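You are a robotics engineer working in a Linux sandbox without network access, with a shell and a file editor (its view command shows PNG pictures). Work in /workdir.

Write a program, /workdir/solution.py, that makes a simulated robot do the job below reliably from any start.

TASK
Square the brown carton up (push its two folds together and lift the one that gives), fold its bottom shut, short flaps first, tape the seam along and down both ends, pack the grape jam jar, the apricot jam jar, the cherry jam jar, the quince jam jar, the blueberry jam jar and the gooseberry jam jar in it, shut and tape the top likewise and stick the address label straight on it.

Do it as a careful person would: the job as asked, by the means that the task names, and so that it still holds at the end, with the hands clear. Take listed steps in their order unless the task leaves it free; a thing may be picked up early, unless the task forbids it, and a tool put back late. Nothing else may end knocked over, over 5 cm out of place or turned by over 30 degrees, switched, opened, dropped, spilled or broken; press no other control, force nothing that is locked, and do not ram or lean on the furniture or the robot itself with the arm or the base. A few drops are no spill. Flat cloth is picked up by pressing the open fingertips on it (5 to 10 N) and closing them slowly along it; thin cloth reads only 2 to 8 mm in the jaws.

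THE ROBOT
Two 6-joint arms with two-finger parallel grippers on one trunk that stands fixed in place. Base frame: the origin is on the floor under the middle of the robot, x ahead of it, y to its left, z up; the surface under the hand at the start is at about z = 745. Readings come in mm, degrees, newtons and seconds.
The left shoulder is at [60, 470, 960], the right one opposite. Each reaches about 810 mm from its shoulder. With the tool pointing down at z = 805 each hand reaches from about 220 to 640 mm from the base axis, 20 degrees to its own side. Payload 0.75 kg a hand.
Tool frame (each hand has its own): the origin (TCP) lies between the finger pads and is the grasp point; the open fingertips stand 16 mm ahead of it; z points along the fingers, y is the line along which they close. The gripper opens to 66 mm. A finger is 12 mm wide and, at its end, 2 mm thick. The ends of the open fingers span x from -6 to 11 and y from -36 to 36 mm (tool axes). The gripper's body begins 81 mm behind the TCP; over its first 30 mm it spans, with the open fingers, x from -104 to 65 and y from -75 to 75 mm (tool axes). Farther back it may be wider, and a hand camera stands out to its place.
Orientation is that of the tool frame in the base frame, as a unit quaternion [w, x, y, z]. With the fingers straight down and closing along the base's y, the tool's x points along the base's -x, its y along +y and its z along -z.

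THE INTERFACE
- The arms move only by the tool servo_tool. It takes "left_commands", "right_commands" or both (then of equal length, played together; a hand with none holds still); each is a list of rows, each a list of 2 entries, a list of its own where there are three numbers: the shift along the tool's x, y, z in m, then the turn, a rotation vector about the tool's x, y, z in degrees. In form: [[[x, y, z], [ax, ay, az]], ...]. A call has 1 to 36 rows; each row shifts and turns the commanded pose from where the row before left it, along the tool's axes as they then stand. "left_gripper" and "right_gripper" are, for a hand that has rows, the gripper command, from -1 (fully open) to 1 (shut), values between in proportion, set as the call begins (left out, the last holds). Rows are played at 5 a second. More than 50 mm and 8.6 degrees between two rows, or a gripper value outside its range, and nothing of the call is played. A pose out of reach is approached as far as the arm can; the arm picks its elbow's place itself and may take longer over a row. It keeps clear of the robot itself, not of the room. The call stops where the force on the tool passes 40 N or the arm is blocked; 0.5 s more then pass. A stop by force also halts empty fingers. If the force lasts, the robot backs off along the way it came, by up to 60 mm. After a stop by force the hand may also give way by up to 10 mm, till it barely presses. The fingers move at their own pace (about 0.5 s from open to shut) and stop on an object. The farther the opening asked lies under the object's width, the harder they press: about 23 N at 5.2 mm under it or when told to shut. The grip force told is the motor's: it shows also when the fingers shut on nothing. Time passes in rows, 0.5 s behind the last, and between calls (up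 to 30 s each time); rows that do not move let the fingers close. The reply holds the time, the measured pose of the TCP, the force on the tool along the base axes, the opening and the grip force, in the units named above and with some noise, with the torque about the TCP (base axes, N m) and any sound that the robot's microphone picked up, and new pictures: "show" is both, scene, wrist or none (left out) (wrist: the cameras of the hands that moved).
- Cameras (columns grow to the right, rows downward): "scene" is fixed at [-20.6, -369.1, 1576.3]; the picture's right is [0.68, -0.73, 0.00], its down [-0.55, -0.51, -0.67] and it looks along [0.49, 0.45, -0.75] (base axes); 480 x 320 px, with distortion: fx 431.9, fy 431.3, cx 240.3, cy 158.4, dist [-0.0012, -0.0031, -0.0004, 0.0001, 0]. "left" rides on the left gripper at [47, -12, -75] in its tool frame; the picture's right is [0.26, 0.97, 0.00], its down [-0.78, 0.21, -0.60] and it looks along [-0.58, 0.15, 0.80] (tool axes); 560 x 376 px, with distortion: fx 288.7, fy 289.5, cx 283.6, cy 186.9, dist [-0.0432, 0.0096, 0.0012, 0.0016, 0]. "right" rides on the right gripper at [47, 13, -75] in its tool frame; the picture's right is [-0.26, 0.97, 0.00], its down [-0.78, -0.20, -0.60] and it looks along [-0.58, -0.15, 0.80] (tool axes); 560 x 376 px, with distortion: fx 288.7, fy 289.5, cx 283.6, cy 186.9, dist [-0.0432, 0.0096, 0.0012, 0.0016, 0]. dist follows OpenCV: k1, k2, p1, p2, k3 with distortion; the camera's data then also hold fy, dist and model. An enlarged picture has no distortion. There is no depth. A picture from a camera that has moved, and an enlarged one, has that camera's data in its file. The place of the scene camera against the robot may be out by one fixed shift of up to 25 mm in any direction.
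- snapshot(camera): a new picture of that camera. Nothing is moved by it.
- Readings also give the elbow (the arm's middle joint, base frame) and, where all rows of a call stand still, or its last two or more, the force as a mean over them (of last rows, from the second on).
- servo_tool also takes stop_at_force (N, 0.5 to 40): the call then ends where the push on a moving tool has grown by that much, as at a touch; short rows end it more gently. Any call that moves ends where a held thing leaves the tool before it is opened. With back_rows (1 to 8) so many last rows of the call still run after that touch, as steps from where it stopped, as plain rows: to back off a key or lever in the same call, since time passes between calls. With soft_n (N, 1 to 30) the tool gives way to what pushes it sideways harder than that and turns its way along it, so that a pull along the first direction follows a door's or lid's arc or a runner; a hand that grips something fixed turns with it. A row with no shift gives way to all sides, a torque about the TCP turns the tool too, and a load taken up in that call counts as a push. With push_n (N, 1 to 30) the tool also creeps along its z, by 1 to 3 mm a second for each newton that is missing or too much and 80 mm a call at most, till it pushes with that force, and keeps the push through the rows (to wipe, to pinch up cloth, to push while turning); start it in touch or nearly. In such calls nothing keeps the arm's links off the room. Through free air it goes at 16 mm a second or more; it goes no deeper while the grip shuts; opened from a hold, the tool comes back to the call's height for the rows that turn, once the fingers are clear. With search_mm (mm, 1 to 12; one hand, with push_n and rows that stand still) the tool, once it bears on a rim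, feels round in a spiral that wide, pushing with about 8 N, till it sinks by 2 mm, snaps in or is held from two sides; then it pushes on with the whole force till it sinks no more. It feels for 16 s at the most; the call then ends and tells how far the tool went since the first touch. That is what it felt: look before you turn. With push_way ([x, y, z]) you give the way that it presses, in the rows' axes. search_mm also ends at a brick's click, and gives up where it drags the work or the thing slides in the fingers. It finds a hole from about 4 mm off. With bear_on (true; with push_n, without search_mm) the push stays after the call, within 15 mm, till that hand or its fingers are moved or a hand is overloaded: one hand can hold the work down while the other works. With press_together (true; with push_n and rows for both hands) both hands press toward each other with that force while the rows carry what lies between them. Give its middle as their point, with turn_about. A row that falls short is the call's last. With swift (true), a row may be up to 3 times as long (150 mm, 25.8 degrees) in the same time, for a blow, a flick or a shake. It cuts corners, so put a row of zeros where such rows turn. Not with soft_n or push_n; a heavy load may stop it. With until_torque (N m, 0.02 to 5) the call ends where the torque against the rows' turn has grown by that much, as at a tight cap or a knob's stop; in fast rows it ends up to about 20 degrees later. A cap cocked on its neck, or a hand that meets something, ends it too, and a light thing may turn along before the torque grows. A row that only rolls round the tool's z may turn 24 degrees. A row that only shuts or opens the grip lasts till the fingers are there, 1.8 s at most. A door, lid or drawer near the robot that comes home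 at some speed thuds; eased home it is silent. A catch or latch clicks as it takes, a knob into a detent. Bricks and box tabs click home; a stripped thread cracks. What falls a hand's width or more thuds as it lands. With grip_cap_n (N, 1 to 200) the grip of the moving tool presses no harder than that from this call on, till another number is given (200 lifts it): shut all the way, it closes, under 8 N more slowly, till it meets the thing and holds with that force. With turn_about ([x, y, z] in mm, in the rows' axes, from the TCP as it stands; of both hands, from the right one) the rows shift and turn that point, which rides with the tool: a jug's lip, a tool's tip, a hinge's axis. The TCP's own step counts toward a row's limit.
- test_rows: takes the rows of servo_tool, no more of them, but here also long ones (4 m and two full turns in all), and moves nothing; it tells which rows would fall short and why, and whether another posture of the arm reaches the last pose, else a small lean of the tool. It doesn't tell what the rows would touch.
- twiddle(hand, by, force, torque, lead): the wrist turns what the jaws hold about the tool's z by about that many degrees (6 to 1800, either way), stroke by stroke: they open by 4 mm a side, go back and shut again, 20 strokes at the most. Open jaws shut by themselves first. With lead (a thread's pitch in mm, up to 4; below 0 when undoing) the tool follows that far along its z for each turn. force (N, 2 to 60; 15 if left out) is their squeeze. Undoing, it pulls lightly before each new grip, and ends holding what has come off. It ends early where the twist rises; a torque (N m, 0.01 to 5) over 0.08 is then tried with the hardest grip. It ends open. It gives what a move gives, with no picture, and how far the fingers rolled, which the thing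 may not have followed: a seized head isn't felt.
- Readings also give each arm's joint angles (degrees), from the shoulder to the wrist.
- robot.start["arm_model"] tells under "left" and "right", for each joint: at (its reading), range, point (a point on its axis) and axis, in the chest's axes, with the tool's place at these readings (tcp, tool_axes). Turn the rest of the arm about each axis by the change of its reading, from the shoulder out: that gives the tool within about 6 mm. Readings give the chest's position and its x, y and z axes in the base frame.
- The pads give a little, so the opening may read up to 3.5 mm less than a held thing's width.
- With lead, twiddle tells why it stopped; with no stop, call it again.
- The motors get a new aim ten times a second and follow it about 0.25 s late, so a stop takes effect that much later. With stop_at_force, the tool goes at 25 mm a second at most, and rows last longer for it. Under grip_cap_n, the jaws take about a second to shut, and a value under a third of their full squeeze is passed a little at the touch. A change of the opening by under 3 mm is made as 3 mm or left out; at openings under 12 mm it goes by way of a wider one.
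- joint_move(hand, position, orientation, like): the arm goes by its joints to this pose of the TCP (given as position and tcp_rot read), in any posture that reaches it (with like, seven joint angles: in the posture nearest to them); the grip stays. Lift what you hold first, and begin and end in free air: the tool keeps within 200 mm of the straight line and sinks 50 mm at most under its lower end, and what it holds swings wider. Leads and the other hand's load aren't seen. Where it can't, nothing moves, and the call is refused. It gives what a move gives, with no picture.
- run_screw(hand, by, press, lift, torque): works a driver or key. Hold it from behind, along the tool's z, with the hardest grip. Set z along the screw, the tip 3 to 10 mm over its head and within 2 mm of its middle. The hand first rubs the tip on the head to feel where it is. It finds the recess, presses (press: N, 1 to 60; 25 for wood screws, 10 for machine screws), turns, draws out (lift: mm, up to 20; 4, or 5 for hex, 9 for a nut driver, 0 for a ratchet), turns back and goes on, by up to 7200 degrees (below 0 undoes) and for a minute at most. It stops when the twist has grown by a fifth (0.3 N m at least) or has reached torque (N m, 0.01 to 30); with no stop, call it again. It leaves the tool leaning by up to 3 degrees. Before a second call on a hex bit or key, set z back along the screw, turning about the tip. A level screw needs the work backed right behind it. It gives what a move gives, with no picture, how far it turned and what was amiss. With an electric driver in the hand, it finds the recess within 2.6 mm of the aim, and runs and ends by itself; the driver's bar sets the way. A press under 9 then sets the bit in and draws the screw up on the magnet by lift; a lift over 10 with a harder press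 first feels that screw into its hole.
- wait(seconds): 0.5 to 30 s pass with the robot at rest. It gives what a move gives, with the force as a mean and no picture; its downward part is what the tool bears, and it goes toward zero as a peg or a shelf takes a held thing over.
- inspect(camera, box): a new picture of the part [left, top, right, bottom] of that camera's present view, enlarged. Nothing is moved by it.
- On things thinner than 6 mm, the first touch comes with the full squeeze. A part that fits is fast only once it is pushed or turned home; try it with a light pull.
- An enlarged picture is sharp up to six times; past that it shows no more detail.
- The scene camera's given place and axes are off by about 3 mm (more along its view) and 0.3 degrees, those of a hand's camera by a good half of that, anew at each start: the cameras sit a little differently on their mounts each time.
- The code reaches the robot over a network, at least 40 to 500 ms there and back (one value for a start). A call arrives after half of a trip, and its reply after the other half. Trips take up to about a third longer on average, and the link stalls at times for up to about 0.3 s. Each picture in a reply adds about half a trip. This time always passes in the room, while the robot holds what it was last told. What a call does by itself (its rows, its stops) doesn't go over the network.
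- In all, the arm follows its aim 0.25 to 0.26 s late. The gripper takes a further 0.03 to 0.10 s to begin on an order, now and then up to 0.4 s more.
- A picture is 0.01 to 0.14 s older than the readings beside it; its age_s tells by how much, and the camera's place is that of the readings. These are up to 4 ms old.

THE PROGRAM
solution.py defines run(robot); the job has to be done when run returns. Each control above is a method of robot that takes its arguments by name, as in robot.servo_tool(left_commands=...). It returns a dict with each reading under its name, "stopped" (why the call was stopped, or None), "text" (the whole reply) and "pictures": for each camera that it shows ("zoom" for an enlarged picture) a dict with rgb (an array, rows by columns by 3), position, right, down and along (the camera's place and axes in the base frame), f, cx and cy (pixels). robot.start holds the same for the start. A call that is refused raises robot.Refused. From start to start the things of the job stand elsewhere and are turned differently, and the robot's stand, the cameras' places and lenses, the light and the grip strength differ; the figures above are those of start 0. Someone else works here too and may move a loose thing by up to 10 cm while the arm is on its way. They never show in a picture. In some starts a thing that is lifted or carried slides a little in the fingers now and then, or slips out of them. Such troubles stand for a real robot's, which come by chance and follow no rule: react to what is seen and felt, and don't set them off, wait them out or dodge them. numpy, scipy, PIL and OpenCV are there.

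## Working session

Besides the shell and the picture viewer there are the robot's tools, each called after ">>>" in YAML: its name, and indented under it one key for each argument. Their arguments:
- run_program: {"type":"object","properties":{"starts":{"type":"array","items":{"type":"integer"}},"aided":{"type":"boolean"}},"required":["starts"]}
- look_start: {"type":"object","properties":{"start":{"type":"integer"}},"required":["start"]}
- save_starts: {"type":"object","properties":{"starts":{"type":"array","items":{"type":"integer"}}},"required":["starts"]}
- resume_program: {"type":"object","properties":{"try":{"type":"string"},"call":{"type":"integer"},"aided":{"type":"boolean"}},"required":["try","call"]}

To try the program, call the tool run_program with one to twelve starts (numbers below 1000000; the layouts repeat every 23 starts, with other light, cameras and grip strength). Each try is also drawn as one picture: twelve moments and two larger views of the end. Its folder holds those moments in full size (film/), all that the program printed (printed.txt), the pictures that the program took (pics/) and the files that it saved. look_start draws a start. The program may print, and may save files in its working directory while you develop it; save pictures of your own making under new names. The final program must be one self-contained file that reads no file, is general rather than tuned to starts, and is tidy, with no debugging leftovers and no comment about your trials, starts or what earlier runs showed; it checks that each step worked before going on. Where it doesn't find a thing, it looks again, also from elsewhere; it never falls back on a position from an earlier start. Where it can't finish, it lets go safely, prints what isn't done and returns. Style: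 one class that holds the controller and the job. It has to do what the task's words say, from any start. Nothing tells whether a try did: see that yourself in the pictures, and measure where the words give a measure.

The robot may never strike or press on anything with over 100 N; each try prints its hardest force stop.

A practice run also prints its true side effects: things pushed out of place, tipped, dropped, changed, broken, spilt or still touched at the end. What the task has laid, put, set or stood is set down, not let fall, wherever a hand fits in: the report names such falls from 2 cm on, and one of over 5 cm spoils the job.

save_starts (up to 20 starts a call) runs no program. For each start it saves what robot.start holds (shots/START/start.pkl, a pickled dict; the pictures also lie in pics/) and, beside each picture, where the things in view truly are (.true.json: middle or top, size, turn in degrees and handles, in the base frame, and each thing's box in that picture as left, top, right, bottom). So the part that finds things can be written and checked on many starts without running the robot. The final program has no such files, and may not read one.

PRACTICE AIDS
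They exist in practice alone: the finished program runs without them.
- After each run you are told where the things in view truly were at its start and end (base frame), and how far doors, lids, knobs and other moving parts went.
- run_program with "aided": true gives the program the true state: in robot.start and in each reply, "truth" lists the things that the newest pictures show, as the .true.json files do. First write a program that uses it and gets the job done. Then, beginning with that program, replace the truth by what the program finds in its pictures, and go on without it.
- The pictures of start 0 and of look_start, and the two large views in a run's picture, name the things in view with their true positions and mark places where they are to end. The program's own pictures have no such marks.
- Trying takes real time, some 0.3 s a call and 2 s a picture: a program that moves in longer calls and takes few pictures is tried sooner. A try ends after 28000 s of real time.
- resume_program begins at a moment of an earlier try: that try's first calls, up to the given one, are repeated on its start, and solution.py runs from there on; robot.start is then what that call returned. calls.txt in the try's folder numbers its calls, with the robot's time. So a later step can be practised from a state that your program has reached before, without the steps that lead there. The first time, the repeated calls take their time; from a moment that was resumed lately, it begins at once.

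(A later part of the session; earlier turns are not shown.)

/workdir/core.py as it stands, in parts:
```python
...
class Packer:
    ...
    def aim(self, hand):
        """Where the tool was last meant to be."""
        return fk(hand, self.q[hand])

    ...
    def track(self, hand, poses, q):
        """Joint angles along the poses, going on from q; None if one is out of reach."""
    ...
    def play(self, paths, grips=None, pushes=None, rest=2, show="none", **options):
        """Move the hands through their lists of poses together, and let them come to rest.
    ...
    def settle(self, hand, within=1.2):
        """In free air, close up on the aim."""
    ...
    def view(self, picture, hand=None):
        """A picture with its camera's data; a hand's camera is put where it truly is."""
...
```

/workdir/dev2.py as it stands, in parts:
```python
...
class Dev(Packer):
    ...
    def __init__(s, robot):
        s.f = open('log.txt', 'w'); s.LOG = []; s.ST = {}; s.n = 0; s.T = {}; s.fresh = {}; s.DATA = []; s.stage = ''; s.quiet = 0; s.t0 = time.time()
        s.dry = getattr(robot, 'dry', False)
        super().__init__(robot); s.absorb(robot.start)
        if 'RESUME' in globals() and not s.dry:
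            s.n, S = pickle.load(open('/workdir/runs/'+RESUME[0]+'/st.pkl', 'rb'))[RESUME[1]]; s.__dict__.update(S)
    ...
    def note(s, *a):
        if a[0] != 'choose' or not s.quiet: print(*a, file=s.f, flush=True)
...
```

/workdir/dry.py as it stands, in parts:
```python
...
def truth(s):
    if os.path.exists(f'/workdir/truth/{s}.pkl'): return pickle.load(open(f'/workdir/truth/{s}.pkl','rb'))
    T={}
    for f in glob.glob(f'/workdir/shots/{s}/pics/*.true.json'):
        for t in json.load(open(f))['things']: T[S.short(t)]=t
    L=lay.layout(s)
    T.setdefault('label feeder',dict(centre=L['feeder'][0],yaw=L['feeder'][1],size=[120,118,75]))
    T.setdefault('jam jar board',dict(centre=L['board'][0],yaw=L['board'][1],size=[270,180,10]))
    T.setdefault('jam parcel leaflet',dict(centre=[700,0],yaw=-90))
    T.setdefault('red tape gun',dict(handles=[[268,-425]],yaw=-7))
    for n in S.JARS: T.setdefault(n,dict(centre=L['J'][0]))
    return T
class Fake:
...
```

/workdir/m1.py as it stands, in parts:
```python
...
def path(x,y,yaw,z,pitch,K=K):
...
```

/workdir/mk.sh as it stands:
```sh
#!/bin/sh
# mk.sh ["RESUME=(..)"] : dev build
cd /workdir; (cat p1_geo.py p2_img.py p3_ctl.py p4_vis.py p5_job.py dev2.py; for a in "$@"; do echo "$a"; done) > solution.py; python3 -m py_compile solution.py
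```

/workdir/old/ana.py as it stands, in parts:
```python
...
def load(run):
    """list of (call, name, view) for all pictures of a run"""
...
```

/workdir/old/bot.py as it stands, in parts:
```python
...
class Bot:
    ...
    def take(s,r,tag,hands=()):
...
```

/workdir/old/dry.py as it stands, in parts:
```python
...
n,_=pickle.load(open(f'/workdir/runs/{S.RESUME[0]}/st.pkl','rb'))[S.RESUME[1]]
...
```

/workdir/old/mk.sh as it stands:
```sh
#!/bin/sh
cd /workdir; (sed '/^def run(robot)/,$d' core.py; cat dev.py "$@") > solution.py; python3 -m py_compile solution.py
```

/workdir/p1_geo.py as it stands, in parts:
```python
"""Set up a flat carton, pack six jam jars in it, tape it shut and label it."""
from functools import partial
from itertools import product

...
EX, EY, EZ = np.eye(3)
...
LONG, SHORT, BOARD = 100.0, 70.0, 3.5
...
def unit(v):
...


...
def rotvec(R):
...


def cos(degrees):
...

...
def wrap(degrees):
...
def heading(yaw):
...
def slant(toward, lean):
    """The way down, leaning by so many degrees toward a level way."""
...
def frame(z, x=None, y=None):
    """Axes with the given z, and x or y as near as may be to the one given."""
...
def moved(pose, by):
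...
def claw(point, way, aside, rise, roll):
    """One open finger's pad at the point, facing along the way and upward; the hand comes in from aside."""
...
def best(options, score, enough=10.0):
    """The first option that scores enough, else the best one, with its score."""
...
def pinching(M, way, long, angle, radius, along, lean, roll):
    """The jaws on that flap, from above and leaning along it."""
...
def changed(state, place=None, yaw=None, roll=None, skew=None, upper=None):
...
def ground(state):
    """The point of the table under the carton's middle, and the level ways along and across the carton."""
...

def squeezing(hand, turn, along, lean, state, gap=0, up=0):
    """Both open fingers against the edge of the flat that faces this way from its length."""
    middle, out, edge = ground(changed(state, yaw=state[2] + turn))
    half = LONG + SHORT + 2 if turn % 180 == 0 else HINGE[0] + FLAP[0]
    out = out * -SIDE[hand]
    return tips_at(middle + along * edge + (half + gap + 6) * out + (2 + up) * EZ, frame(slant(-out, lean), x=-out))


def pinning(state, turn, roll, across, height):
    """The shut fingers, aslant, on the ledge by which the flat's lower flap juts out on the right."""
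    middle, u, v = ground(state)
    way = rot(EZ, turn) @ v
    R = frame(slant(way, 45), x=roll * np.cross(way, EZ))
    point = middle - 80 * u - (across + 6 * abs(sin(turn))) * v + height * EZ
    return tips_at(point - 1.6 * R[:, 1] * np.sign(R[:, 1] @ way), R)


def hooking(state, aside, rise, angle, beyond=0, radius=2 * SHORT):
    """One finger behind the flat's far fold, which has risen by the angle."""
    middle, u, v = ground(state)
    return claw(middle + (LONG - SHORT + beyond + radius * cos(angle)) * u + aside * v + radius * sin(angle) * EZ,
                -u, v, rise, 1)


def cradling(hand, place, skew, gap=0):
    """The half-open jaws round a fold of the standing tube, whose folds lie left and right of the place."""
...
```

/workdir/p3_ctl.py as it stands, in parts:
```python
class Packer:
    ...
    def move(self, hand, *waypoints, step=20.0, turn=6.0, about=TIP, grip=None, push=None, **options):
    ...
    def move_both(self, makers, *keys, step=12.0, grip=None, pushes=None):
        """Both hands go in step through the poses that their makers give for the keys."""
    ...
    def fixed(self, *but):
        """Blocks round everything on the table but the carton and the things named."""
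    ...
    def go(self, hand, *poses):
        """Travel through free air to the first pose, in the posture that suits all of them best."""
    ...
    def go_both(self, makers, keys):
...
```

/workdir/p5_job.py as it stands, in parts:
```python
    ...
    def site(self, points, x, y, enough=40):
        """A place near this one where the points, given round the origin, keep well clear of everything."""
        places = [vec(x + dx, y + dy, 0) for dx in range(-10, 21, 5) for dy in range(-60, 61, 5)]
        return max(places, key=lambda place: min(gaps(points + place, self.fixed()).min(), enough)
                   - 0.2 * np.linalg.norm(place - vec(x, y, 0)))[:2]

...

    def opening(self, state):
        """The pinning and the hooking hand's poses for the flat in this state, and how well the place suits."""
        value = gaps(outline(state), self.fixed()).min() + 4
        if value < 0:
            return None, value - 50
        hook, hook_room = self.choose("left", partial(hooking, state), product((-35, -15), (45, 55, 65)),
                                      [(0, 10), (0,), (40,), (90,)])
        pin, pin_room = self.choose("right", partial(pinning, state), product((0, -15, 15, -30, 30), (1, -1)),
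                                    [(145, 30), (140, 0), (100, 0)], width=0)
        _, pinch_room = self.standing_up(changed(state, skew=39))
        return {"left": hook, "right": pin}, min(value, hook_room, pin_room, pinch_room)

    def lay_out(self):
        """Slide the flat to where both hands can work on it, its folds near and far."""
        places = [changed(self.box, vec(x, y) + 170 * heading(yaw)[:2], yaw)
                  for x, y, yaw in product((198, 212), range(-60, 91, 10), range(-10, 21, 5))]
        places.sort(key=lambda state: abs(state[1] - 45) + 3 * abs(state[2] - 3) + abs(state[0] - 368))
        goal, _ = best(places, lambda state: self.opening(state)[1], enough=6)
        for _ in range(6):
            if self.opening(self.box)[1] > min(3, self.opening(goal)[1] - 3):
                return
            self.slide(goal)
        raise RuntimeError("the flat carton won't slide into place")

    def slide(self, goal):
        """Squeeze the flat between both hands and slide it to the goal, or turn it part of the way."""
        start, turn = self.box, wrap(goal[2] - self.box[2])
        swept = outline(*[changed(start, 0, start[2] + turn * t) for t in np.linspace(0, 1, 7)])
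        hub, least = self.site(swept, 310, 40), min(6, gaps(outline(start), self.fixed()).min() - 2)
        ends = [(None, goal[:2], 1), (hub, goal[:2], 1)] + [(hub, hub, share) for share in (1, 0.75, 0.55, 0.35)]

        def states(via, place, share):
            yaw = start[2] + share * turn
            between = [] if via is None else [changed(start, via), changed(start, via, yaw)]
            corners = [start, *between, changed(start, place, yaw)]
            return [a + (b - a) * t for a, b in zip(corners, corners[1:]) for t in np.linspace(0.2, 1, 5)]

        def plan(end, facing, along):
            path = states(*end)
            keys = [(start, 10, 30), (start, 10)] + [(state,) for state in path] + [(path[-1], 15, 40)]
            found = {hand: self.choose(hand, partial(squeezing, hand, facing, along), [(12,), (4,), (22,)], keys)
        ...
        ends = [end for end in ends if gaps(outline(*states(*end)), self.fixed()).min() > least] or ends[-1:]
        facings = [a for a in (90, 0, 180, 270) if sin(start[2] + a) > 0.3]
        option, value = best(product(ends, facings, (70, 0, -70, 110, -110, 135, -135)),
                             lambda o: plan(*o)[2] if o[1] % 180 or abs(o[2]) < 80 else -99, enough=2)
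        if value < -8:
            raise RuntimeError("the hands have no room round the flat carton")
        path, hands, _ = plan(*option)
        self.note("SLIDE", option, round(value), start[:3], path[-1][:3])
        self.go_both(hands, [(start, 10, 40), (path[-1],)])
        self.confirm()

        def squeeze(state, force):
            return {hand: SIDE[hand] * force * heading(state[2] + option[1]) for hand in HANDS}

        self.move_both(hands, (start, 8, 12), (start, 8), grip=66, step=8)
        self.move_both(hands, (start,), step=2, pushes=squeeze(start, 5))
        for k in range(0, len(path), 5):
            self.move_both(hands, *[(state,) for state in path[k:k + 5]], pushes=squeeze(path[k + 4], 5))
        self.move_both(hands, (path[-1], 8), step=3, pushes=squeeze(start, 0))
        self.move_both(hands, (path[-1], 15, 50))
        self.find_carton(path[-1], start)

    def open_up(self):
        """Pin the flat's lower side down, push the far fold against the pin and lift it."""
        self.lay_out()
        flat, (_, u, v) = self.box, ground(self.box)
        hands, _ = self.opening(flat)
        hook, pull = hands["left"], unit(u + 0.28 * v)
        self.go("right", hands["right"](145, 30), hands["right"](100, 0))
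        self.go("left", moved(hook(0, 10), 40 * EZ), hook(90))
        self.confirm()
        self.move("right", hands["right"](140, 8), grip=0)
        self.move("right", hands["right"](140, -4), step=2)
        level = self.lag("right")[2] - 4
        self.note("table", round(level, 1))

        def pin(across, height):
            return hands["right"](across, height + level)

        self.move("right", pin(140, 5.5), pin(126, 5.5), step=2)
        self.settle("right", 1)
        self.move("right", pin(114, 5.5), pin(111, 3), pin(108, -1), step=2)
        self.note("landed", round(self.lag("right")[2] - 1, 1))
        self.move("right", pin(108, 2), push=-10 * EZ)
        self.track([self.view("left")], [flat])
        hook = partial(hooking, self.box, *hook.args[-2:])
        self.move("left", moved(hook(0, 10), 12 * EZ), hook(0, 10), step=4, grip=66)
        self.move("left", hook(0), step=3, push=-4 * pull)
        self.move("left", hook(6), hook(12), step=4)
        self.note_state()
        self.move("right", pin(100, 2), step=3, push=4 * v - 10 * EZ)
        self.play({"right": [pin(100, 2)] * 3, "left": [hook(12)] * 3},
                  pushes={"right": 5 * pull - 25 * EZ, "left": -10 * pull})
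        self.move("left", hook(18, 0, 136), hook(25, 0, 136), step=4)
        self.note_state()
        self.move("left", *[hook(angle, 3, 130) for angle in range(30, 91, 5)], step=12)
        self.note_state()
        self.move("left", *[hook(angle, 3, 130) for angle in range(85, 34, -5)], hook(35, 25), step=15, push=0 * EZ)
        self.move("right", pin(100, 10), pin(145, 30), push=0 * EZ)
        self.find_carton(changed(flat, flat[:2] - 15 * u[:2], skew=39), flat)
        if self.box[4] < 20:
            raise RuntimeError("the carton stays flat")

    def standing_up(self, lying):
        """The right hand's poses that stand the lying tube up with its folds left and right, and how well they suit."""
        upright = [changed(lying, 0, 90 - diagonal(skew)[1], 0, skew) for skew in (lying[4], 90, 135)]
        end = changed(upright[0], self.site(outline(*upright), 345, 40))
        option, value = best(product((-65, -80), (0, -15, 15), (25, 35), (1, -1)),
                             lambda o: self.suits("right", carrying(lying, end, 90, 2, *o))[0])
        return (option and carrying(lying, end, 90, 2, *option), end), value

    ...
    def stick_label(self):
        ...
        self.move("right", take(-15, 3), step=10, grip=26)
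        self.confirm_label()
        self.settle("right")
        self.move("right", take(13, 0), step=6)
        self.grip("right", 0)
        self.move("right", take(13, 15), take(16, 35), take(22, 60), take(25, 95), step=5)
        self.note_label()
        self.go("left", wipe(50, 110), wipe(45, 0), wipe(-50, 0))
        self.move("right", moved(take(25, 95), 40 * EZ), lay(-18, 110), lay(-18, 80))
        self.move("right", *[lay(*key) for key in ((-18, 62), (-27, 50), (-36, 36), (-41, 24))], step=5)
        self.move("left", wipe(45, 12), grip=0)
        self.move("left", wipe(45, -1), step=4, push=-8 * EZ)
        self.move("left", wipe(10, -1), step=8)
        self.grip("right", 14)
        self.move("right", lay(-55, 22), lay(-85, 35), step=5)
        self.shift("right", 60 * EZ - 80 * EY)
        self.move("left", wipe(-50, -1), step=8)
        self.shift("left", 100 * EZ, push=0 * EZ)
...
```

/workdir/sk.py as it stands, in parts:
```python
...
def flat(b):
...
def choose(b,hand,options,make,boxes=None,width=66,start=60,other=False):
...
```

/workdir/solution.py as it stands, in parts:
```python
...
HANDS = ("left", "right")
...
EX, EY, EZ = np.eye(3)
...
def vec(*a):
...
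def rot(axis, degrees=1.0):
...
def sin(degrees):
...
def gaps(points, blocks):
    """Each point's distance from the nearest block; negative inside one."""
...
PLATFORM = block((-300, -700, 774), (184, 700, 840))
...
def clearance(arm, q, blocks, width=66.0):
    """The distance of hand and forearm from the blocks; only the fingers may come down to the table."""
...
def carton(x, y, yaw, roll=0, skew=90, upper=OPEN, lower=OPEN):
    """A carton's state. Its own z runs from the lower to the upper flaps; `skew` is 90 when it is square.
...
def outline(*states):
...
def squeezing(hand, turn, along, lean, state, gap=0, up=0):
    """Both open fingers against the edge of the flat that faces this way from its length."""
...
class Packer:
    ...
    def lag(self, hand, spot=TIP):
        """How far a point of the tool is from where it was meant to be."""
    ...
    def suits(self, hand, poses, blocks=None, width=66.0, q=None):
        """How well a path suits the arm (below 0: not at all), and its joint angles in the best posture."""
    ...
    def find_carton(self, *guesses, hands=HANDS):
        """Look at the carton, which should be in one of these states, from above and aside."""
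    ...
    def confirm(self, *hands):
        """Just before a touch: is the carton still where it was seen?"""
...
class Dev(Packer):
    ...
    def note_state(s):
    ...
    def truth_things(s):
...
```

```bash
cd /workdir && cat > m3.py <<'E'
import dry,os,sys
from solution import *
def mk(k):
    os.makedirs('/tmp/dry/x',exist_ok=True); os.chdir('/tmp/dry/x')
    f=dry.Fake(k); b=Dev(f); f.b=b; b.T=dry.truth(k); b.truth_things()
    t=b.T['inside']; c=vec(*t['top'])+rot(EZ,t['yaw'])@vec(70,42,0); b.box=carton(c[0],c[1],t['yaw'],90,2); return b
def why(b,hand,pose,w=66):
    v,Q=b.suits(hand,[pose],[])
    if Q is None: return 'far'
    c={n:clearance(b.arm[hand],Q[0],bl,w) for n,bl in {**b.things,'plat':[PLATFORM]}.items()}; n=min(c,key=c.get)
    return f'{v:.0f}/{n[:4]}{c[n]:.0f}' if v<10 else f'{n[:4]}{c[n]:.0f}' if c[n]<13 else 'ok'
if __name__=='__main__':
  for k in map(int,sys.argv[1:]):
    b=mk(k); print(k,b.box[:3],{n:round(gaps(outline(b.box),bl).min()) for n,bl in b.things.items() if n in('board','feeder')})
    for facing in [a for a in (90,0,180,270) if sin(b.box[2]+a)>.3]:
        for h in HANDS: print('  ',facing,h,[(a,why(b,h,squeezing(h,facing,a,8,b.box,10))) for a in (135,110,70,0,-70,-110) if facing%180 or abs(a)<80])
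E
python3 m3.py 0 5 6 7 9 15 19 21 | sed "s/[(')]//g"
```

```text
0 [403.6  45.5  10. ] {feeder: 99, board: 8}
   90 left [135, plat-0, 110, plat7, 70, boar1, 0, boar-1, -70, goos-11, -110, boar-1]
   90 right [135, ok, 110, ok, 70, ok, 0, ok, -70, 9/feed38, -110, far]
5 [367.1 -87.7  -3. ] {feeder: 12, board: 61}
   90 left [135, plat-3, 110, plat7, 70, ok, 0, ok, -70, ok, -110, 3/goos45]
   90 right [135, plat-18, 110, plat-0, 70, feed13, 0, feed-18, -70, feed-9, -110, feed-21]
6 [386.4  57.6 -70. ] {feeder: 8, board: 61}
   90 left [135, ok, 110, ok, 70, ok, 0, -14/leaf6, -70, far, -110, far]
   90 right [135, far, 110, -2/plat-18, 70, plat-7, 0, plat10, -70, plat10, -110, plat10]
   180 left [70, plat-0, 0, ok, -70, ok]
   180 right [70, feed-17, 0, feed-18, -70, 4/feed-27]
7 [458.8  42.3 -23. ] {feeder: 6, board: 99}
   90 left [135, ok, 110, ok, 70, ok, 0, ok, -70, far, -110, far]
   90 right [135, -13/plat14, 110, -6/plat37, 70, 5/feed57, 0, ok, -70, feed-11, -110, feed-29]
   180 left [70, plat10, 0, plat10, -70, plat12]
   180 right [70, far, 0, far, -70, far]
9 [338.   43.2 -94. ] {feeder: 39, board: 99}
   180 left [70, ok, 0, ok, -70, ok]
   180 right [70, plat-0, 0, ok, -70, feed-15]
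15 [419.  -99.5  -6. ] {feeder: 64, board: 76}
   90 left [135, ok, 110, ok, 70, ok, 0, ok, -70, far, -110, far]
   90 right [135, plat8, 110, ok, 70, ok, 0, ok, -70, ok, -110, ok]
19 [399.2  16.7  89. ] {feeder: 22, board: 43}
   0 left [70, ok, 0, ok, -70, ok]
   0 right [70, ok, 0, feed-2, -70, feed-28]
21 [464.7 -49.4   3. ] {feeder: 34, board: 26}
   90 left [135, apri1, 110, apri0, 70, quin3, 0, apri0, -70, 3/goos-1, -110, far]
   90 right [135, ok, 110, feed-2, 70, feed-13, 0, feed-9, -70, feed-9, -110, 1/leaf-10]
```

```bash
cd /workdir && python3 - <<'E'
s=open('p5_job.py').read()
i=s.index('    def slide(self, goal)'); j=s.index('        self.go_both(hands, [(start, 10, 40)')
s=s[:i]+'''    def way_to_slide(self, goal):
        """Search for the way to slide the flat to the goal; gives the first grip on it and the states it passes."""
        start, cell = self.box, vec(14, 14, 8)
        target = np.r_[goal[:2] - start[:2], wrap(goal[2] - start[2])] / cell
        grips = [*product((90, 270), (70, 0, 105, 135, -70)), *product((0, 180), (0, 70, -70))]

        def state(node):
            return start + np.r_[cell * node, np.zeros(10)]

        @cache
        def free(node):
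            return gaps(outline(state(node)), self.fixed("platform")).min() - 3

        def room(node, grip):
            if free(node) < min(0, free((0, 0, 0))) or sin(state(node)[2] + grip[0]) < 0.1:
                return -99
            return min(free(node) + 4, *[self.suits(hand, [squeezing(hand, *grip, state(node), 6)])[0] for hand in HANDS])

        queue, seen = [(0, 0, (((0, 0, 0), grip),)) for grip in grips], set()
        while queue and len(seen) < 9000:
            _, cost, way = heappop(queue)
            node, grip = way[-1]
            if way[-1] in seen:
                continue
            seen.add(way[-1])
            value = room(node, grip)
            if value < -4:
                continue
            if abs(node - target).max() <= 0.5:
                leg = [state(node) for node, _ in takewhile(lambda part: part[1] == way[0][1], way)]
                self.note("WAY", len(seen), round(cost), [(state(n)[:3].round().tolist(), g) for (n, g), (_, h) in zip(way, way[1:] + ((0, 0),)) if g != h])
                return way[0][1], leg[1:-1] + [goal] if len(leg) == len(way) else leg[1:]
            moves = [(tuple(map(int, np.add(node, by))), grip, np.linalg.norm(by)) for by in product((-1, 0, 1), repeat=3)]
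            for near, other, length in moves + [(node, other, 5) for other in grips if len(way) > 1]:
                spent = cost + length + max(0, 8 - value) / 3
                heappush(queue, (spent + 2 * np.linalg.norm(near - target), spent, (*way, (near, other))))
        raise RuntimeError("the hands have no room round the flat carton")

    def slide(self, goal):
        """Squeeze the flat between both hands, and slide it as far toward the goal as one grip allows."""
        start, (grip, path) = self.box, self.way_to_slide(goal)
        hands = {hand: partial(squeezing, hand, *grip) for hand in HANDS}
'''+s[j:]
s=s.replace('''heading(state[2] + option[1]) for''','''heading(state[2] + grip[0]) for''')
s=s.replace('''        for k in range(0, len(path), 5):
            self.move_both(hands, *[(state,) for state in path[k:k + 5]], pushes=squeeze(path[k + 4], 5))
''','''        self.move_both(hands, *[(state,) for state in path], step=8, pushes=squeeze(path[-1], 5))
''')
s=s.replace('''        goal, _ = best(places, lambda state: self.opening(state)[1], enough=6)
''','''        goal, value = best(places, lambda state: self.opening(state)[1], enough=6)
        self.note("GOAL", goal[:3], round(value))
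''').replace('min(3, self.opening(goal)[1] - 3)','min(3, value - 3)')
s=s.replace('''        self.move("right", moved(take(25, 95), 40 * EZ), lay(-18, 110), lay(-18, 80))
''','''        self.go("right", lay(-18, 110), lay(-41, 24))
        self.move("right", lay(-18, 80))
''').replace('self.fixed("platform")','self.fixed()')
open('p5_job.py','w').write(s)
s=open('p1_geo.py').read()
s=s.replace('from functools import partial\nfrom itertools import product','from functools import cache, partial\nfrom heapq import heappop, heappush\nfrom itertools import product, takewhile')
s=s.replace('def squeezing(hand, turn, along, lean, state,','def squeezing(hand, turn, along, state,').replace('frame(slant(-out, lean), x=-out))','frame(slant(-out, 8), x=-out))')
open('p1_geo.py','w').write(s)
E
cat > drysum.sh <<'E'
for k in "$@"; do echo "$k: $(grep -E "${G:-GOAL|WAY}" /tmp/dry/$k/log.txt | sed 's/  */ /g; s/\.0//g; s/, /,/g' | tr '\n' ';' | cut -c1-${C:-260})"; done
E
./mk.sh "UNTIL=2"; OMP_NUM_THREADS=1 timeout 570 python3 dry.py | grep -v ' ok ' | cut -c1-220; sh drysum.sh $(seq 0 22)
```

```text
1 FAIL opening the carton: RuntimeError('the hands have no room round the flat carton') open_up:1000/lay_out:940/slide:983/way_to_slide:979 calls 26 1s
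5 FAIL opening the carton: RuntimeError('the hands have no room round the flat carton') open_up:1000/lay_out:940/slide:983/way_to_slide:979 calls 26 29s
6 FAIL opening the carton: RuntimeError('the hands have no room round the flat carton') open_up:1000/lay_out:940/slide:983/way_to_slide:979 calls 26 1s
7 FAIL opening the carton: RuntimeError('the hands have no room round the flat carton') open_up:1000/lay_out:940/slide:983/way_to_slide:979 calls 26 1s
9 FAIL opening the carton: RuntimeError('the hands have no room round the flat carton') open_up:1000/lay_out:940/slide:983/way_to_slide:979 calls 26 9s
10 FAIL opening the carton: RuntimeError('the hands have no room round the flat carton') open_up:1000/lay_out:940/slide:983/way_to_slide:979 calls 26 1s
13 FAIL opening the carton: RuntimeError('the hands have no room round the flat carton') open_up:1000/lay_out:940/slide:983/way_to_slide:979 calls 26 11s
14 FAIL opening the carton: RuntimeError('the hands have no room round the flat carton') open_up:1000/lay_out:940/slide:983/way_to_slide:979 calls 26 11s
15 FAIL opening the carton: RuntimeError('the hands have no room round the flat carton') open_up:1000/lay_out:940/slide:983/way_to_slide:979 calls 26 23s
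17 FAIL opening the carton: RuntimeError('the hands have no room round the flat carton') open_up:1000/lay_out:940/slide:983/way_to_slide:979 calls 26 1s
19 FAIL opening the carton: RuntimeError('the hands have no room round the flat carton') open_up:1000/lay_out:940/slide:983/way_to_slide:979 calls 26 9s
20 FAIL opening the carton: RuntimeError('the hands have no room round the flat carton') open_up:1000/lay_out:940/slide:983/way_to_slide:979 calls 26 1s
21 FAIL opening the carton: RuntimeError('the hands have no room round the flat carton') open_up:1000/lay_out:940/slide:983/way_to_slide:979 calls 26 12s
22 FAIL opening the carton: RuntimeError('the hands have no room round the flat carton') open_up:1000/lay_out:940/slide:983/way_to_slide:979 calls 26 18s
0: GOAL [367.4 44.8 5. ] 8;WAY 35 6 [([362,46,2],(90,105))];
1: GOAL [367.4 44.8 5. ] 10;
2: GOAL [367.4 64.8 5. ] 9;WAY 42 13 [([373,69,1],(90,105))];
3: GOAL [367.4 44.8 5. ] 11;WAY 25 11 [([368,52,7],(90,0))];
4: GOAL [367.4 44.8 5. ] 10;WAY 21 2 [([373,51,8],(90,70))];
5: GOAL [367.4 -5.2 5. ] 1;
6: GOAL [367.4 44.8 5. ] 11;
7: GOAL [367.4 44.8 5. ] 11;
8: GOAL [367.4 74.8 5. ] 6;WAY 28 3 [([363,82,6],(90,-70))];
9: GOAL [367.4 44.8 5. ] 11;
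10: GOAL [367.4 44.8 5. ] 10;
11: GOAL [367.4 44.8 5. ] 11;
12: GOAL [367.4 44.8 5. ] 9;WAY 31 11 [([372,50,2],(90,105))];
13: GOAL [367.4 -45.2 5. ] -12;
14: GOAL [367.4 -25.2 5. ] -9;
15: GOAL [365.4 -20.5 10. ] 0;
16: GOAL [367.4 44.8 5. ] 11;WAY 21 11 [([370,43,1],(90,105))];
17: GOAL [367.4 44.8 5. ] 11;
18: GOAL [367.4 44.8 5. ] 10;WAY 23 4 [([361,47,2],(90,70))];
19: GOAL [367.4 44.8 5. ] 11;
20: GOAL [367.4 44.8 5. ] 9;
21: GOAL [367.4 -45.2 5. ] -12;
22: GOAL [362.2 -16. 15. ] 0;
```

```bash
cd /workdir && cat > m4.py <<'E'
from m3 import *
for k in (1,7,10):
    b=mk(k); print(k,b.box[:3],round(gaps(outline(b.box),b.fixed()).min()),[[round(b.suits(h,[squeezing(h,90,a,b.box,6)])[0]) for h in HANDS] for a in (135,105,70,0,-70)])
for k in (13,14,21,22):
    b=mk(k); print(k,'board',b.T['jam jar board']['centre'],round(b.T['jam jar board']['yaw']),'feeder',b.T['label feeder']['centre'])
    for y,yaw in ((-45,5),(-20,0),(0,-5),(20,-10)):
        st=changed(b.box,vec(198,y)+170*heading(yaw)[:2],yaw)
        print('  ',y,yaw,{n:round(gaps(outline(st),bl).min()) for n,bl in b.things.items() if n in('board','feeder')},[[why(b,'left',hooking(st,-35,r,*a)) for a in ((0,10),(90,))] for r in (45,65)],'pin',[why(b,'right',pinning(st,t,1,145,0),0) for t in (0,30,-30)],round(b.standing_up(changed(st,skew=39))[1]))
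E
python3 m4.py | sed "s/[(')]//g"
```

```text
1 [374.7 -17.4  11. ] 18 [[-32, 7], [-4, 15], [13, -5], [48, -21], [48, -21]]
7 [458.8  42.3 -23. ] -8 [[35, -13], [37, -5], [40, 5], [24, 19], [-999, -14]]
10 [451.   22.5  -6. ] -9 [[32, 31], [28, 13], [29, -5], [29, -23], [15, -24]]
13 board [482.0, 224.0, 750.0] -123 feeder [ 560.8 -357.2]
   -45 5 {feeder: 99, board: -5} [[-16/goos9, ok], [far, ok]] pin [ok, ok, plat-23] 54
   -20 0 {feeder: 99, board: -5} [[-29/goos4, ok], [far, ok]] pin [plat-3, ok, plat-28] 54
   0 -5 {feeder: 99, board: -5} [[far, ok], [far, ok]] pin [plat-24, ok, plat-28] 43
   20 -10 {feeder: 99, board: 3} [[far, ok], [far, ok]] pin [plat-28, plat4, plat-29] 18
14 board [471.0, 237.0, 750.0] 135 feeder [ 477.9 -359.3]
   -45 5 {feeder: 99, board: -2} [[-16/blue6, ok], [far, ok]] pin [ok, ok, plat-23] 49
   -20 0 {feeder: 99, board: -5} [[-29/blue7, ok], [far, ok]] pin [plat-3, ok, plat-28] 54
   0 -5 {feeder: 99, board: -5} [[far, ok], [far, ok]] pin [plat-24, ok, plat-28] 43
   20 -10 {feeder: 99, board: -3} [[far, ok], [far, ok]] pin [plat-28, plat4, plat-29] 18
21 board [468.5 189.5] 1 feeder [ 493.9 -268.7]
   -45 5 {feeder: 61, board: -2} [[-16/quin-3, ok], [far, ok]] pin [ok, feed7, plat-23] 39
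   -20 0 {feeder: 66, board: -2} [[-29/quin3, ok], [far, ok]] pin [plat-3, ok, plat-28] 47
   0 -5 {feeder: 62, board: -4} [[far, ok], [far, ok]] pin [plat-24, ok, plat-28] 43
   20 -10 {feeder: 54, board: -4} [[far, ok], [far, ok]] pin [plat-28, plat4, plat-29] 18
22 board [434.0, 275.0, 750.0] 162 feeder [ 550.3 -318.2]
   -45 5 {feeder: 99, board: 21} [[-16/feed19, ok], [far, ok]] pin [ok, ok, plat-23] 54
   -20 0 {feeder: 99, board: 25} [[-29/feed19, ok], [far, ok]] pin [plat-3, ok, plat-28] 54
   0 -5 {feeder: 99, board: 26} [[far, ok], [far, ok]] pin [plat-24, ok, plat-28] 43
   20 -10 {feeder: 99, board: 27} [[far, ok], [far, ok]] pin [plat-28, plat4, plat-29] 18
```

```bash
cd /workdir && python3 - <<'E'
s=open('p5_job.py').read()
i=s.index('    def opening(self'); j=s.index('    def slide(self, goal)')
s=s[:i]+'''    def opening(self, state):
        """The hand that hooks the flat in this state, its poses and the pinning hand's, and how well all that suits."""
        value, side = gaps(outline(state), self.fixed()).min() + 4, 1 if state[1] > 0 else -1
        if value < 0:
            return None, None, None, value - 50
        hooks, pins = HANDS[::side]
        hook, hook_room = self.choose(hooks, partial(hooking, side), product((-35, -15), (45, 55, 65)),
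                                      [(state, 0, 10), (state, 0), (state, 40), (state, 90)])
        pin, pin_room = self.choose(pins, partial(pinning, side, state), product((0, -15, 15, -30, 30), (1, -1)),
                                    [(145, 30), (140, 0), (100, 0)], width=0)
        return side, hook, pin, min(value, hook_room, pin_room, self.standing_up(changed(state, skew=39))[1])

    def lay_out(self):
        """Slide the flat to where both hands can work on it, its folds near and far."""
        places = [changed(self.box, vec(x, side * y) + 170 * heading(side * yaw)[:2], side * yaw)
                  for x, y, yaw, side in product((198, 212), range(15, 96, 10), (0, 5, 10), (1, -1))]
        places.sort(key=lambda state: abs(abs(state[1]) - 55) + 3 * abs(abs(state[2]) - 4) + abs(state[0] - 368)
                    + 0.3 * abs(state[1] - self.box[1]))
        goal, value = best(places, lambda state: self.opening(state)[-1], enough=8)
        self.note("GOAL", goal[:3], round(value))
        for _ in range(7):
            if abs(wrap(self.box[2])) < 20 and self.opening(self.box)[-1] > min(3, value - 3):
                return
            self.slide(goal)
        raise RuntimeError("the flat carton won't slide into place")

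    def way_to_slide(self, goal):
        """Search for a way to slide the flat to the goal; gives the first grip on it and the states that it passes."""
        start, cell = self.box, vec(14, 14, 8)
        target = np.r_[goal[:2] - start[:2], wrap(goal[2] - start[2])] / cell
        grips = [(facing, left, right) for facing in (0, 90, 180, 270) for left in range(-70, 136, 34)
                 for right in (left, left - 34, left + 34) if max(abs(left), abs(right)) < (136 if facing % 180 else 75)]

        def state(node):
            return start + np.r_[cell * node, np.zeros(10)]

        @cache
        def free(node):
            return gaps(outline(state(node)), self.fixed()).min()

        @cache
        def fits(node, hand, facing, along):
            return self.suits(hand, [squeezing(hand, facing, along, state(node), 6)])[0]

        def room(node, grip):
            if free(node) < min(3, free((0, 0, 0))) or sin(state(node)[2] + grip[0]) < 0.1:
                return -99
            return min(max(free(node), 0), *[fits(node, hand, grip[0], along) for hand, along in zip(HANDS, grip[1:])])

        queue, seen = [(0, 0, (((0, 0, 0), grip),)) for grip in grips], set()
        while queue and len(seen) < 30000:
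            _, cost, way = heappop(queue)
            node, grip = way[-1]
            if way[-1] in seen or seen.add(way[-1]) or room(node, grip) < -4:
                continue
            if abs(node - target).max() <= 0.5:
                leg = [state(node) for node, _ in takewhile(lambda part: part[1] == way[0][1], way)]
                self.note("WAY", len(seen), round(cost), [(state(n)[:3].round().tolist(), g) for (n, g), (_, h) in zip(way, way[1:] + ((0, 0),)) if g != h])
                return way[0][1], leg[1:-1] + [goal] if len(leg) == len(way) else leg[1:]
            cost += max(0, 8 - room(node, grip)) / 3 + abs(grip[1] - grip[2]) / 200
            moves = [(tuple(a + b for a, b in zip(node, by)), grip, np.linalg.norm(by))
                     for by in product((-1, 0, 1), repeat=3)]
            for near, other, length in moves + [(node, other, 6) for other in grips if node != (0, 0, 0)]:
                heappush(queue, (cost + length + 3 * np.linalg.norm(near - target), cost + length, (*way, (near, other))))
        raise RuntimeError("the hands have no room round the flat carton")

'''+s[j:]
s=s.replace('''        hands = {hand: partial(squeezing, hand, *grip) for hand in HANDS}
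''','''        hands = {hand: partial(squeezing, hand, grip[0], along) for hand, along in zip(HANDS, grip[1:])}
''')
i=s.index('    def open_up(self'); j=s.index('    def standing_up(self')
s=s[:i]+'''    def open_up(self):
        """Pin the flat's lower side down, push the far fold against the pin and lift it."""
        self.lay_out()
        flat, (_, u, v) = self.box, ground(self.box)
        side, hooking_at, pin = self.opening(flat)[:3]
        (hooks, pins), pull, hook = HANDS[::side], unit(u + 0.28 * side * v), partial(hooking_at, flat)
        self.go(pins, pin(145, 30), pin(100, 0))
        self.go(hooks, moved(hook(0, 10), 40 * EZ), hook(90))
        self.confirm()
        self.move(pins, pin(140, 8), grip=0)
        self.move(pins, pin(140, -4), step=2)
        level = self.lag(pins)[2] - 4
        self.note("table", round(level, 1))
        self.move(pins, pin(140, level + 5.5), pin(126, level + 5.5), step=2)
        self.settle(pins, 1)
        self.move(pins, pin(114, level + 5.5), pin(111, level + 3), pin(108, level - 1), step=2)
        self.note("landed", round(self.lag(pins)[2] - 1, 1))
        self.move(pins, pin(108, level + 2), push=-10 * EZ)
        self.track([self.view(hooks)], [flat])
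        hook = partial(hooking_at, self.box)
        self.move(hooks, moved(hook(0, 10), 12 * EZ), hook(0, 10), step=4, grip=66)
        self.move(hooks, hook(0), step=3, push=-4 * pull)
        self.move(hooks, hook(6), hook(12), step=4)
        self.note_state()
        self.move(pins, pin(100, level + 2), step=3, push=4 * side * v - 10 * EZ)
        self.play({hand: [self.aim(hand)] * 3 for hand in HANDS}, pushes={pins: 5 * pull - 25 * EZ, hooks: -10 * pull})
        self.move(hooks, hook(18, 0, 136), hook(25, 0, 136), step=4)
        self.note_state()
        self.move(hooks, *[hook(angle, 3, 130) for angle in range(30, 91, 5)], step=12)
        self.note_state()
        self.move(hooks, *[hook(angle, 3, 130) for angle in range(85, 34, -5)], hook(35, 25), step=15, push=0 * EZ)
        self.move(pins, pin(100, level + 10), pin(145, 30), push=0 * EZ)
        self.find_carton(changed(flat, flat[:2] - 15 * u[:2], skew=39), flat)
        if self.box[4] < 20:
            raise RuntimeError("the carton stays flat")

'''+s[j:]
open('p5_job.py','w').write(s)
s=open('p1_geo.py').read()
s=s.replace('''def pinning(state, turn, roll, across, height):
    """The shut fingers, aslant, on the ledge by which the flat's lower flap juts out on the right."""
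    middle, u, v = ground(state)
    way = rot(EZ, turn) @ v
''','''def pinning(side, state, turn, roll, across, height):
    """The shut fingers, aslant, on the ledge by which the flat's lower flap juts out on the right (side 1) or left."""
    middle, u, v = ground(state)
    v = side * v
    way = rot(EZ, side * turn) @ v
''').replace('''def hooking(state, aside, rise, angle,''','''def hooking(side, aside, rise, state, angle,''').replace('''    return claw(middle + (LONG - SHORT + beyond + radius * cos(angle)) * u + aside * v + radius * sin(angle) * EZ,
                -u, v, rise, 1)''','''    point = middle + (LONG - SHORT + beyond + radius * cos(angle)) * u + side * aside * v + radius * sin(angle) * EZ
    return claw(point, -u, side * v, rise, side)''')
open('p1_geo.py','w').write(s)
E
./mk.sh "UNTIL=1"; python3 - <<'E'
import sys; sys.path.insert(0,'/workdir')
import dry,json,glob
from solution import *
import importlib.util
src=open('/workdir/old/core.py').read()+open('/workdir/old/sk.py').read(); O={}; exec(src,O)
P=vec(540,0,745); a=O['claw'](P,-EX,EY,45,22,-12,1); b=claw(P,-EX,EY,45,1); c=claw(P,-EX,-EY,45,-1); print(a[0],b[0],c[0],rotvec(a[1].T@b[1]),(b[1][:,0],c[1][:,0]))
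M=vec(340,0,795); a=O['pinch_flap'](M,-EY,1,30,0,70,-55,1); b=pinching(M,-EY,True,30,32,-70,55,1); print(a[0],b[0],rotvec(a[1].T@b[1]))
a=O['cradle'](M,90,60,1,30,26,4); b=cradling('left',M[:2],60,-4); print(a[0],b[0],rotvec(a[1].T@b[1]))
for k in range(23):
    T=set(t['name'] for f in glob.glob(f'/workdir/shots/{k}/pics/*.true.json') for t in json.load(open(f))['things'])
    print(k,''.join(n[0] for n in ('label feeder','jam jar board','red tape gun') if n not in T),'L'*('jam parcel leaflet' not in T),end='; ')
E
```

```text
[511.6   1.2 768.4] [511.6   1.2 768.4] [511.6  -1.2 768.4] [0. 0. 0.] (array([ 0.4, -0.6,  0.7]), array([0.4, 0.6, 0.7]))
[255.2  52.2 877.9] [255.2  52.4 877. ] [0. 0. 0.]
[340.  143.8 888.4] [340.  143.8 888.4] [0. 0. 0.]
0 ljr L; 1 ljr L; 2 lr L; 3 ljr L; 4 ljr L; 5 lr L; 6 ljr L; 7 ljr L; 8 lr L; 9 ljr L; 10 lr L; 11 ljr L; 12 ljr L; 13 lr L; 14 lr L; 15 lr L; 16 lr L; 17 ljr L; 18 lr L; 19 ljr L; 20 lr L; 21 ljr L; 22 lr L; 
```

>>> run_program:
  starts: [4,9]
  aided: true

```text
start 4: the program ran to its end; ended at 57 s after 24 calls; force stops 0; side effects: none; picture: runs/095_start4/film.png
truly, at the start (base frame, mm): grape jam jar middle [544.0, 383.0, 783.0], turned 126.0 degrees; brown carton inside top [317.0, -5.0, 818.0], turned 0.0 degrees; apricot jam jar middle [503.0, 463.0, 783.0], turned 104.0 degrees; cherry jam jar middle [467.0, 342.0, 783.0], turned 138.0 degrees; quince jam jar middle [425.0, 422.0, 783.0], turned 113.0 degrees; blueberry jam jar middle [389.0, 301.0, 783.0], turned 118.0 degrees; gooseberry jam jar middle [347.0, 381.0, 783.0], turned 130.0 degrees; address label middle [443.0, -176.0, 820.0], turned -87.0 degrees; brown carton left wall middle [286.0, 37.0, 753.0], turned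 to 2.0 degrees (shut 90.0, open 0.0); brown carton left bottom flap middle [287.0, -43.0, 753.0], turned to 0.0 degrees (shut 90.0, open 0.0); brown carton left top flap middle [286.0, 116.0, 753.0], turned to 0.0 degrees (shut 90.0, open 0.0); brown carton front bottom flap middle [317.0, -47.0, 747.0], turned to 0.0 degrees (shut 90.0, open 0.0); brown carton front top flap middle [316.0, 121.0, 747.0], turned to 0.0 degrees (shut 90.0, open 0.0); brown carton back wall middle [456.0, 38.0, 756.0], turned to 178.0 degrees (shut 90.0, open 0.0); brown carton back bottom flap middle [457.0, -46.0, 756.0], turned to 0.0 degrees (shut 90.0, open 0.0); brown carton back top flap middle [456.0, 121.0, 756.0], turned to 0.0 degrees (shut 90.0, open 0.0)
truly, at the end (base frame, mm): grape jam jar middle [544.0, 383.0, 783.0], turned 126.0 degrees; brown carton inside top [317.0, -5.0, 818.0], turned 0.0 degrees; apricot jam jar middle [503.0, 463.0, 783.0], turned 104.0 degrees; cherry jam jar middle [467.0, 342.0, 783.0], turned 138.0 degrees; quince jam jar middle [425.0, 422.0, 783.0], turned 113.0 degrees; blueberry jam jar middle [389.0, 301.0, 783.0], turned 118.0 degrees; gooseberry jam jar middle [347.0, 381.0, 783.0], turned 130.0 degrees; address label middle [443.0, -176.0, 820.0], turned -87.0 degrees; red tape gun middle [363.0, -420.0, 774.0], turned -7.0 degrees; jam jar board middle [446.0, 382.0, 750.0], turned 118.0 degrees; label feeder middle [469.0, -175.0, 782.0], turned -87.0 degrees; brown carton left top flap middle [286.0, 116.0, 753.0], turned to 0.0 degrees (shut 90.0, open 0.0); brown carton front top flap middle [316.0, 121.0, 747.0], turned to 0.0 degrees (shut 90.0, open 0.0); brown carton back top flap middle [456.0, 121.0, 756.0], turned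 to 0.0 degrees (shut 90.0, open 0.0)
truly, parts that move: brown carton left wall turns from 90 (shut) to 0 (open) degrees: 2 at the start, 2 to 2 on the way, 2 at the end; brown carton left bottom flap turns from 90 (shut) to 0 (open) degrees: 0 at the start, 0 to 0 on the way, 0 at the end; brown carton left top flap turns from 90 (shut) to 0 (open) degrees: 0 at the start, 0 to 0 on the way, 0 at the end; brown carton front bottom flap turns from 90 (shut) to 0 (open) degrees: 0 at the start, 0 to 0 on the way, 0 at the end; brown carton front top flap turns from 90 (shut) to 0 (open) degrees: 0 at the start, 0 to 0 on the way, 0 at the end; brown carton back wall turns from 90 (shut) to 0 (open) degrees: 178 at the start, 178 to 178 on the way, 178 at the end; brown carton back bottom flap turns from 90 (shut) to 0 (open) degrees: 0 at the start, 0 to 0 on the way, 0 at the end; brown carton back top flap turns from 90 (shut) to 0 (open) degrees: 0 at the start, 0 to 0 on the way, 0 at the end
EXC finding the things 'label feeder'

start 9: the program ran to its end; ended at 53 s after 24 calls; force stops 0; side effects: none; picture: runs/095_start9/film.png
truly, at the start (base frame, mm): brown carton middle [343.0, 113.0, 747.0], turned -94.0 degrees; grape jam jar middle [406.0, 480.0, 783.0], turned -117.0 degrees; brown carton inside top [301.0, 116.0, 818.0], turned -94.0 degrees; apricot jam jar middle [355.0, 406.0, 783.0], turned -139.0 degrees; cherry jam jar middle [479.0, 430.0, 783.0], turned -105.0 degrees; quince jam jar middle [427.0, 356.0, 783.0], turned -130.0 degrees; blueberry jam jar middle [551.0, 379.0, 783.0], turned -125.0 degrees; gooseberry jam jar middle [499.0, 306.0, 783.0], turned -113.0 degrees; address label middle [457.0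, -231.0, 820.0], turned -81.0 degrees; brown carton back bottom flap middle [249.0, -20.0, 756.0], turned to 0.0 degrees (shut 90.0, open 0.0); brown carton back wall middle [333.0, -26.0, 756.0], turned to 178.0 degrees (shut 90.0, open 0.0); brown carton front bottom flap middle [259.0, 119.0, 747.0], turned to 0.0 degrees (shut 90.0, open 0.0); brown carton left bottom flap middle [266.0, 149.0, 753.0], turned to 0.0 degrees (shut 90.0, open 0.0); brown carton left wall middle [345.0, 143.0, 753.0], turned to 2.0 degrees (shut 90.0, open 0.0); brown carton back top flap middle [416.0, -33.0, 756.0], turned to 0.0 degrees (shut 90.0, open 0.0); brown carton front top flap middle [427.0, 107.0, 747.0], turned to 0.0 degrees (shut 90.0, open 0.0)
truly, at the end (base frame, mm): brown carton middle [343.0, 113.0, 747.0], turned -94.0 degrees; grape jam jar middle [406.0, 480.0, 783.0], turned -117.0 degrees; brown carton inside top [301.0, 116.0, 818.0], turned -94.0 degrees; apricot jam jar middle [355.0, 406.0, 783.0], turned -139.0 degrees; cherry jam jar middle [479.0, 430.0, 783.0], turned -105.0 degrees; quince jam jar middle [427.0, 356.0, 783.0], turned -130.0 degrees; blueberry jam jar middle [551.0, 379.0, 783.0], turned -125.0 degrees; gooseberry jam jar middle [499.0, 306.0, 783.0], turned -113.0 degrees; address label middle [457.0, -231.0, 820.0], turned -81.0 degrees; red tape gun middle [355.0, -435.0, 774.0], turned 16.0 degrees; jam jar board middle [453.0, 393.0, 750.0], turned -125.0 degrees; label feeder middle [483.0, -227.0, 782.0], turned -81.0 degrees; brown carton left bottom flap middle [266.0, 149.0, 753.0], turned to 0.0 degrees (shut 90.0, open 0.0); brown carton left wall middle [345.0, 143.0, 753.0], turned to 2.0 degrees (shut 90.0, open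 0.0); brown carton front bottom flap middle [259.0, 119.0, 747.0], turned to 0.0 degrees (shut 90.0, open 0.0); brown carton left top flap middle [425.0, 137.0, 753.0], turned to 0.0 degrees (shut 90.0, open 0.0)
truly, parts that move: brown carton back bottom flap turns from 90 (shut) to 0 (open) degrees: 0 at the start, 0 to 0 on the way, 0 at the end; brown carton back wall turns from 90 (shut) to 0 (open) degrees: 178 at the start, 178 to 178 on the way, 178 at the end; brown carton front bottom flap turns from 90 (shut) to 0 (open) degrees: 0 at the start, 0 to 0 on the way, 0 at the end; brown carton left bottom flap turns from 90 (shut) to 0 (open) degrees: 0 at the start, 0 to 0 on the way, 0 at the end; brown carton left wall turns from 90 (shut) to 0 (open) degrees: 2 at the start, 2 to 2 on the way, 2 at the end; brown carton back top flap turns from 90 (shut) to 0 (open) degrees: 0 at the start, 0 to 0 on the way, 0 at the end; brown carton front top flap turns from 90 (shut) to 0 (open) degrees: 0 at the start, 0 to 0 on the way, 0 at the end; brown carton left top flap turns from 90 (shut) to 0 (open) degrees: 0 at the start, 0 to 0 on the way, 0 at the end
EXC finding the things 'label feeder'
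```

```bash
cd /workdir && cat runs/095_start4/log.txt | cut -c1-260 | tail -8; grep calibrated runs/095_start9/log.txt; python3 - <<'E'
import pickle
D=pickle.load(open('runs/095_start4/data.pkl','rb'))
for v in D[0]['views']: print(v['hand'][0],[n[:9] for n in v['truth'] if 'flap' not in n and 'wall' not in n])
E
ls runs/095_start4; du -sh runs; df -h . | tail -1
```

```text
  File "solution.py", line 1669, in run
         ~~~~~~^^
    step()
  File "solution.py", line 1611, in find_things
    ~~~~~~~~~~~~~~^^
    a, b, c = T[name]['size']; s.things[k] = [block((-a/2, -b/2, 0), (a/2, b/2, c+(k == 'feeder')), *f(T[name]))]
KeyError: 'label feeder'
 KeyError('label feeder')
calls.txt
data.pkl
film
film.png
log.txt
pics
printed.txt
solution.py
st.pkl
1.8G	runs
/dev/vda        252G  3.3G   78G   4% /Traceback (most recent call last):
  File "<stdin>", line 3, in <module>
IndexError: list index out of range
```

```bash
cd /workdir && sed -i "s/s.dry = getattr(robot, 'dry', False)/s.dry = getattr(robot, 'dry', False) is True/" dev2.py && ./mk.sh "UNTIL=1"
```

```text
(no output)
```

>>> run_program:
  starts: [4]
  aided: true

```text
start 4: the program ran to its end; ended at 80 s after 47 calls; force stops 0; side effects: none; picture: runs/096_start4/film.png
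truly, at the start (base frame, mm): grape jam jar middle [544.0, 383.0, 783.0], turned 126.0 degrees; brown carton inside top [317.0, -5.0, 818.0], turned 0.0 degrees; apricot jam jar middle [503.0, 463.0, 783.0], turned 104.0 degrees; cherry jam jar middle [467.0, 342.0, 783.0], turned 138.0 degrees; quince jam jar middle [425.0, 422.0, 783.0], turned 113.0 degrees; blueberry jam jar middle [389.0, 301.0, 783.0], turned 118.0 degrees; gooseberry jam jar middle [347.0, 381.0, 783.0], turned 130.0 degrees; address label middle [443.0, -176.0, 820.0], turned -87.0 degrees; brown carton left wall middle [286.0, 37.0, 753.0], turned to 2.0 degrees (shut 90.0, open 0.0); brown carton left bottom flap middle [287.0, -43.0, 753.0], turned to 0.0 degrees (shut 90.0, open 0.0); brown carton left top flap middle [286.0, 116.0, 753.0], turned to 0.0 degrees (shut 90.0, open 0.0); brown carton front bottom flap middle [317.0, -47.0, 747.0], turned to 0.0 degrees (shut 90.0, open 0.0); brown carton front top flap middle [316.0, 121.0, 747.0], turned to 0.0 degrees (shut 90.0, open 0.0); brown carton back wall middle [456.0, 38.0, 756.0], turned to 178.0 degrees (shut 90.0, open 0.0); brown carton back bottom flap middle [457.0, -46.0, 756.0], turned to 0.0 degrees (shut 90.0, open 0.0); brown carton back top flap middle [456.0, 121.0, 756.0], turned to 0.0 degrees (shut 90.0, open 0.0)
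truly, at the end (base frame, mm): grape jam jar middle [544.0, 383.0, 783.0], turned 126.0 degrees; brown carton inside top [317.0, -5.0, 818.0], turned 0.0 degrees; apricot jam jar middle [503.0, 463.0, 783.0], turned 104.0 degrees; cherry jam jar middle [467.0, 342.0, 783.0], turned 138.0 degrees; quince jam jar middle [425.0, 422.0, 783.0], turned 113.0 degrees; blueberry jam jar middle [389.0, 301.0, 783.0], turned 118.0 degrees; address label middle [443.0, -176.0, 820.0], turned -87.0 degrees; brown carton left bottom flap middle [287.0, -43.0, 753.0], turned to 0.0 degrees (shut 90.0, open 0.0); brown carton left top flap middle [286.0, 116.0, 753.0], turned to 0.0 degrees (shut 90.0, open 0.0); brown carton front bottom flap middle [317.0, -47.0, 747.0], turned to 0.0 degrees (shut 90.0, open 0.0); brown carton front top flap middle [316.0, 121.0, 747.0], turned to 0.0 degrees (shut 90.0, open 0.0); brown carton left wall middle [286.0, 37.0, 753.0], turned to 2.0 degrees (shut 90.0, open 0.0); brown carton back bottom flap middle [457.0, -46.0, 756.0], turned to 0.0 degrees (shut 90.0, open 0.0); label feeder middle [469.0, -175.0, 782.0], turned -87.0 degrees; brown carton back top flap middle [456.0, 121.0, 756.0], turned to 0.0 degrees (shut 90.0, open 0.0); brown carton back wall middle [456.0, 38.0, 756.0], turned to 178.0 degrees (shut 90.0, open 0.0)
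truly, parts that move: brown carton left wall turns from 90 (shut) to 0 (open) degrees: 2 at the start, 2 to 2 on the way, 2 at the end; brown carton left bottom flap turns from 90 (shut) to 0 (open) degrees: 0 at the start, 0 to 0 on the way, 0 at the end; brown carton left top flap turns from 90 (shut) to 0 (open) degrees: 0 at the start, 0 to 0 on the way, 0 at the end; brown carton front bottom flap turns from 90 (shut) to 0 (open) degrees: 0 at the start, 0 to 0 on the way, 0 at the end; brown carton front top flap turns from 90 (shut) to 0 (open) degrees: 0 at the start, 0 to 0 on the way, 0 at the end; brown carton back wall turns from 90 (shut) to 0 (open) degrees: 178 at the start, 178 to 178 on the way, 178 at the end; brown carton back bottom flap turns from 90 (shut) to 0 (open) degrees: 0 at the start, 0 to 0 on the way, 0 at the end; brown carton back top flap turns from 90 (shut) to 0 (open) degrees: 0 at the start, 0 to 0 on the way, 0 at the end
```

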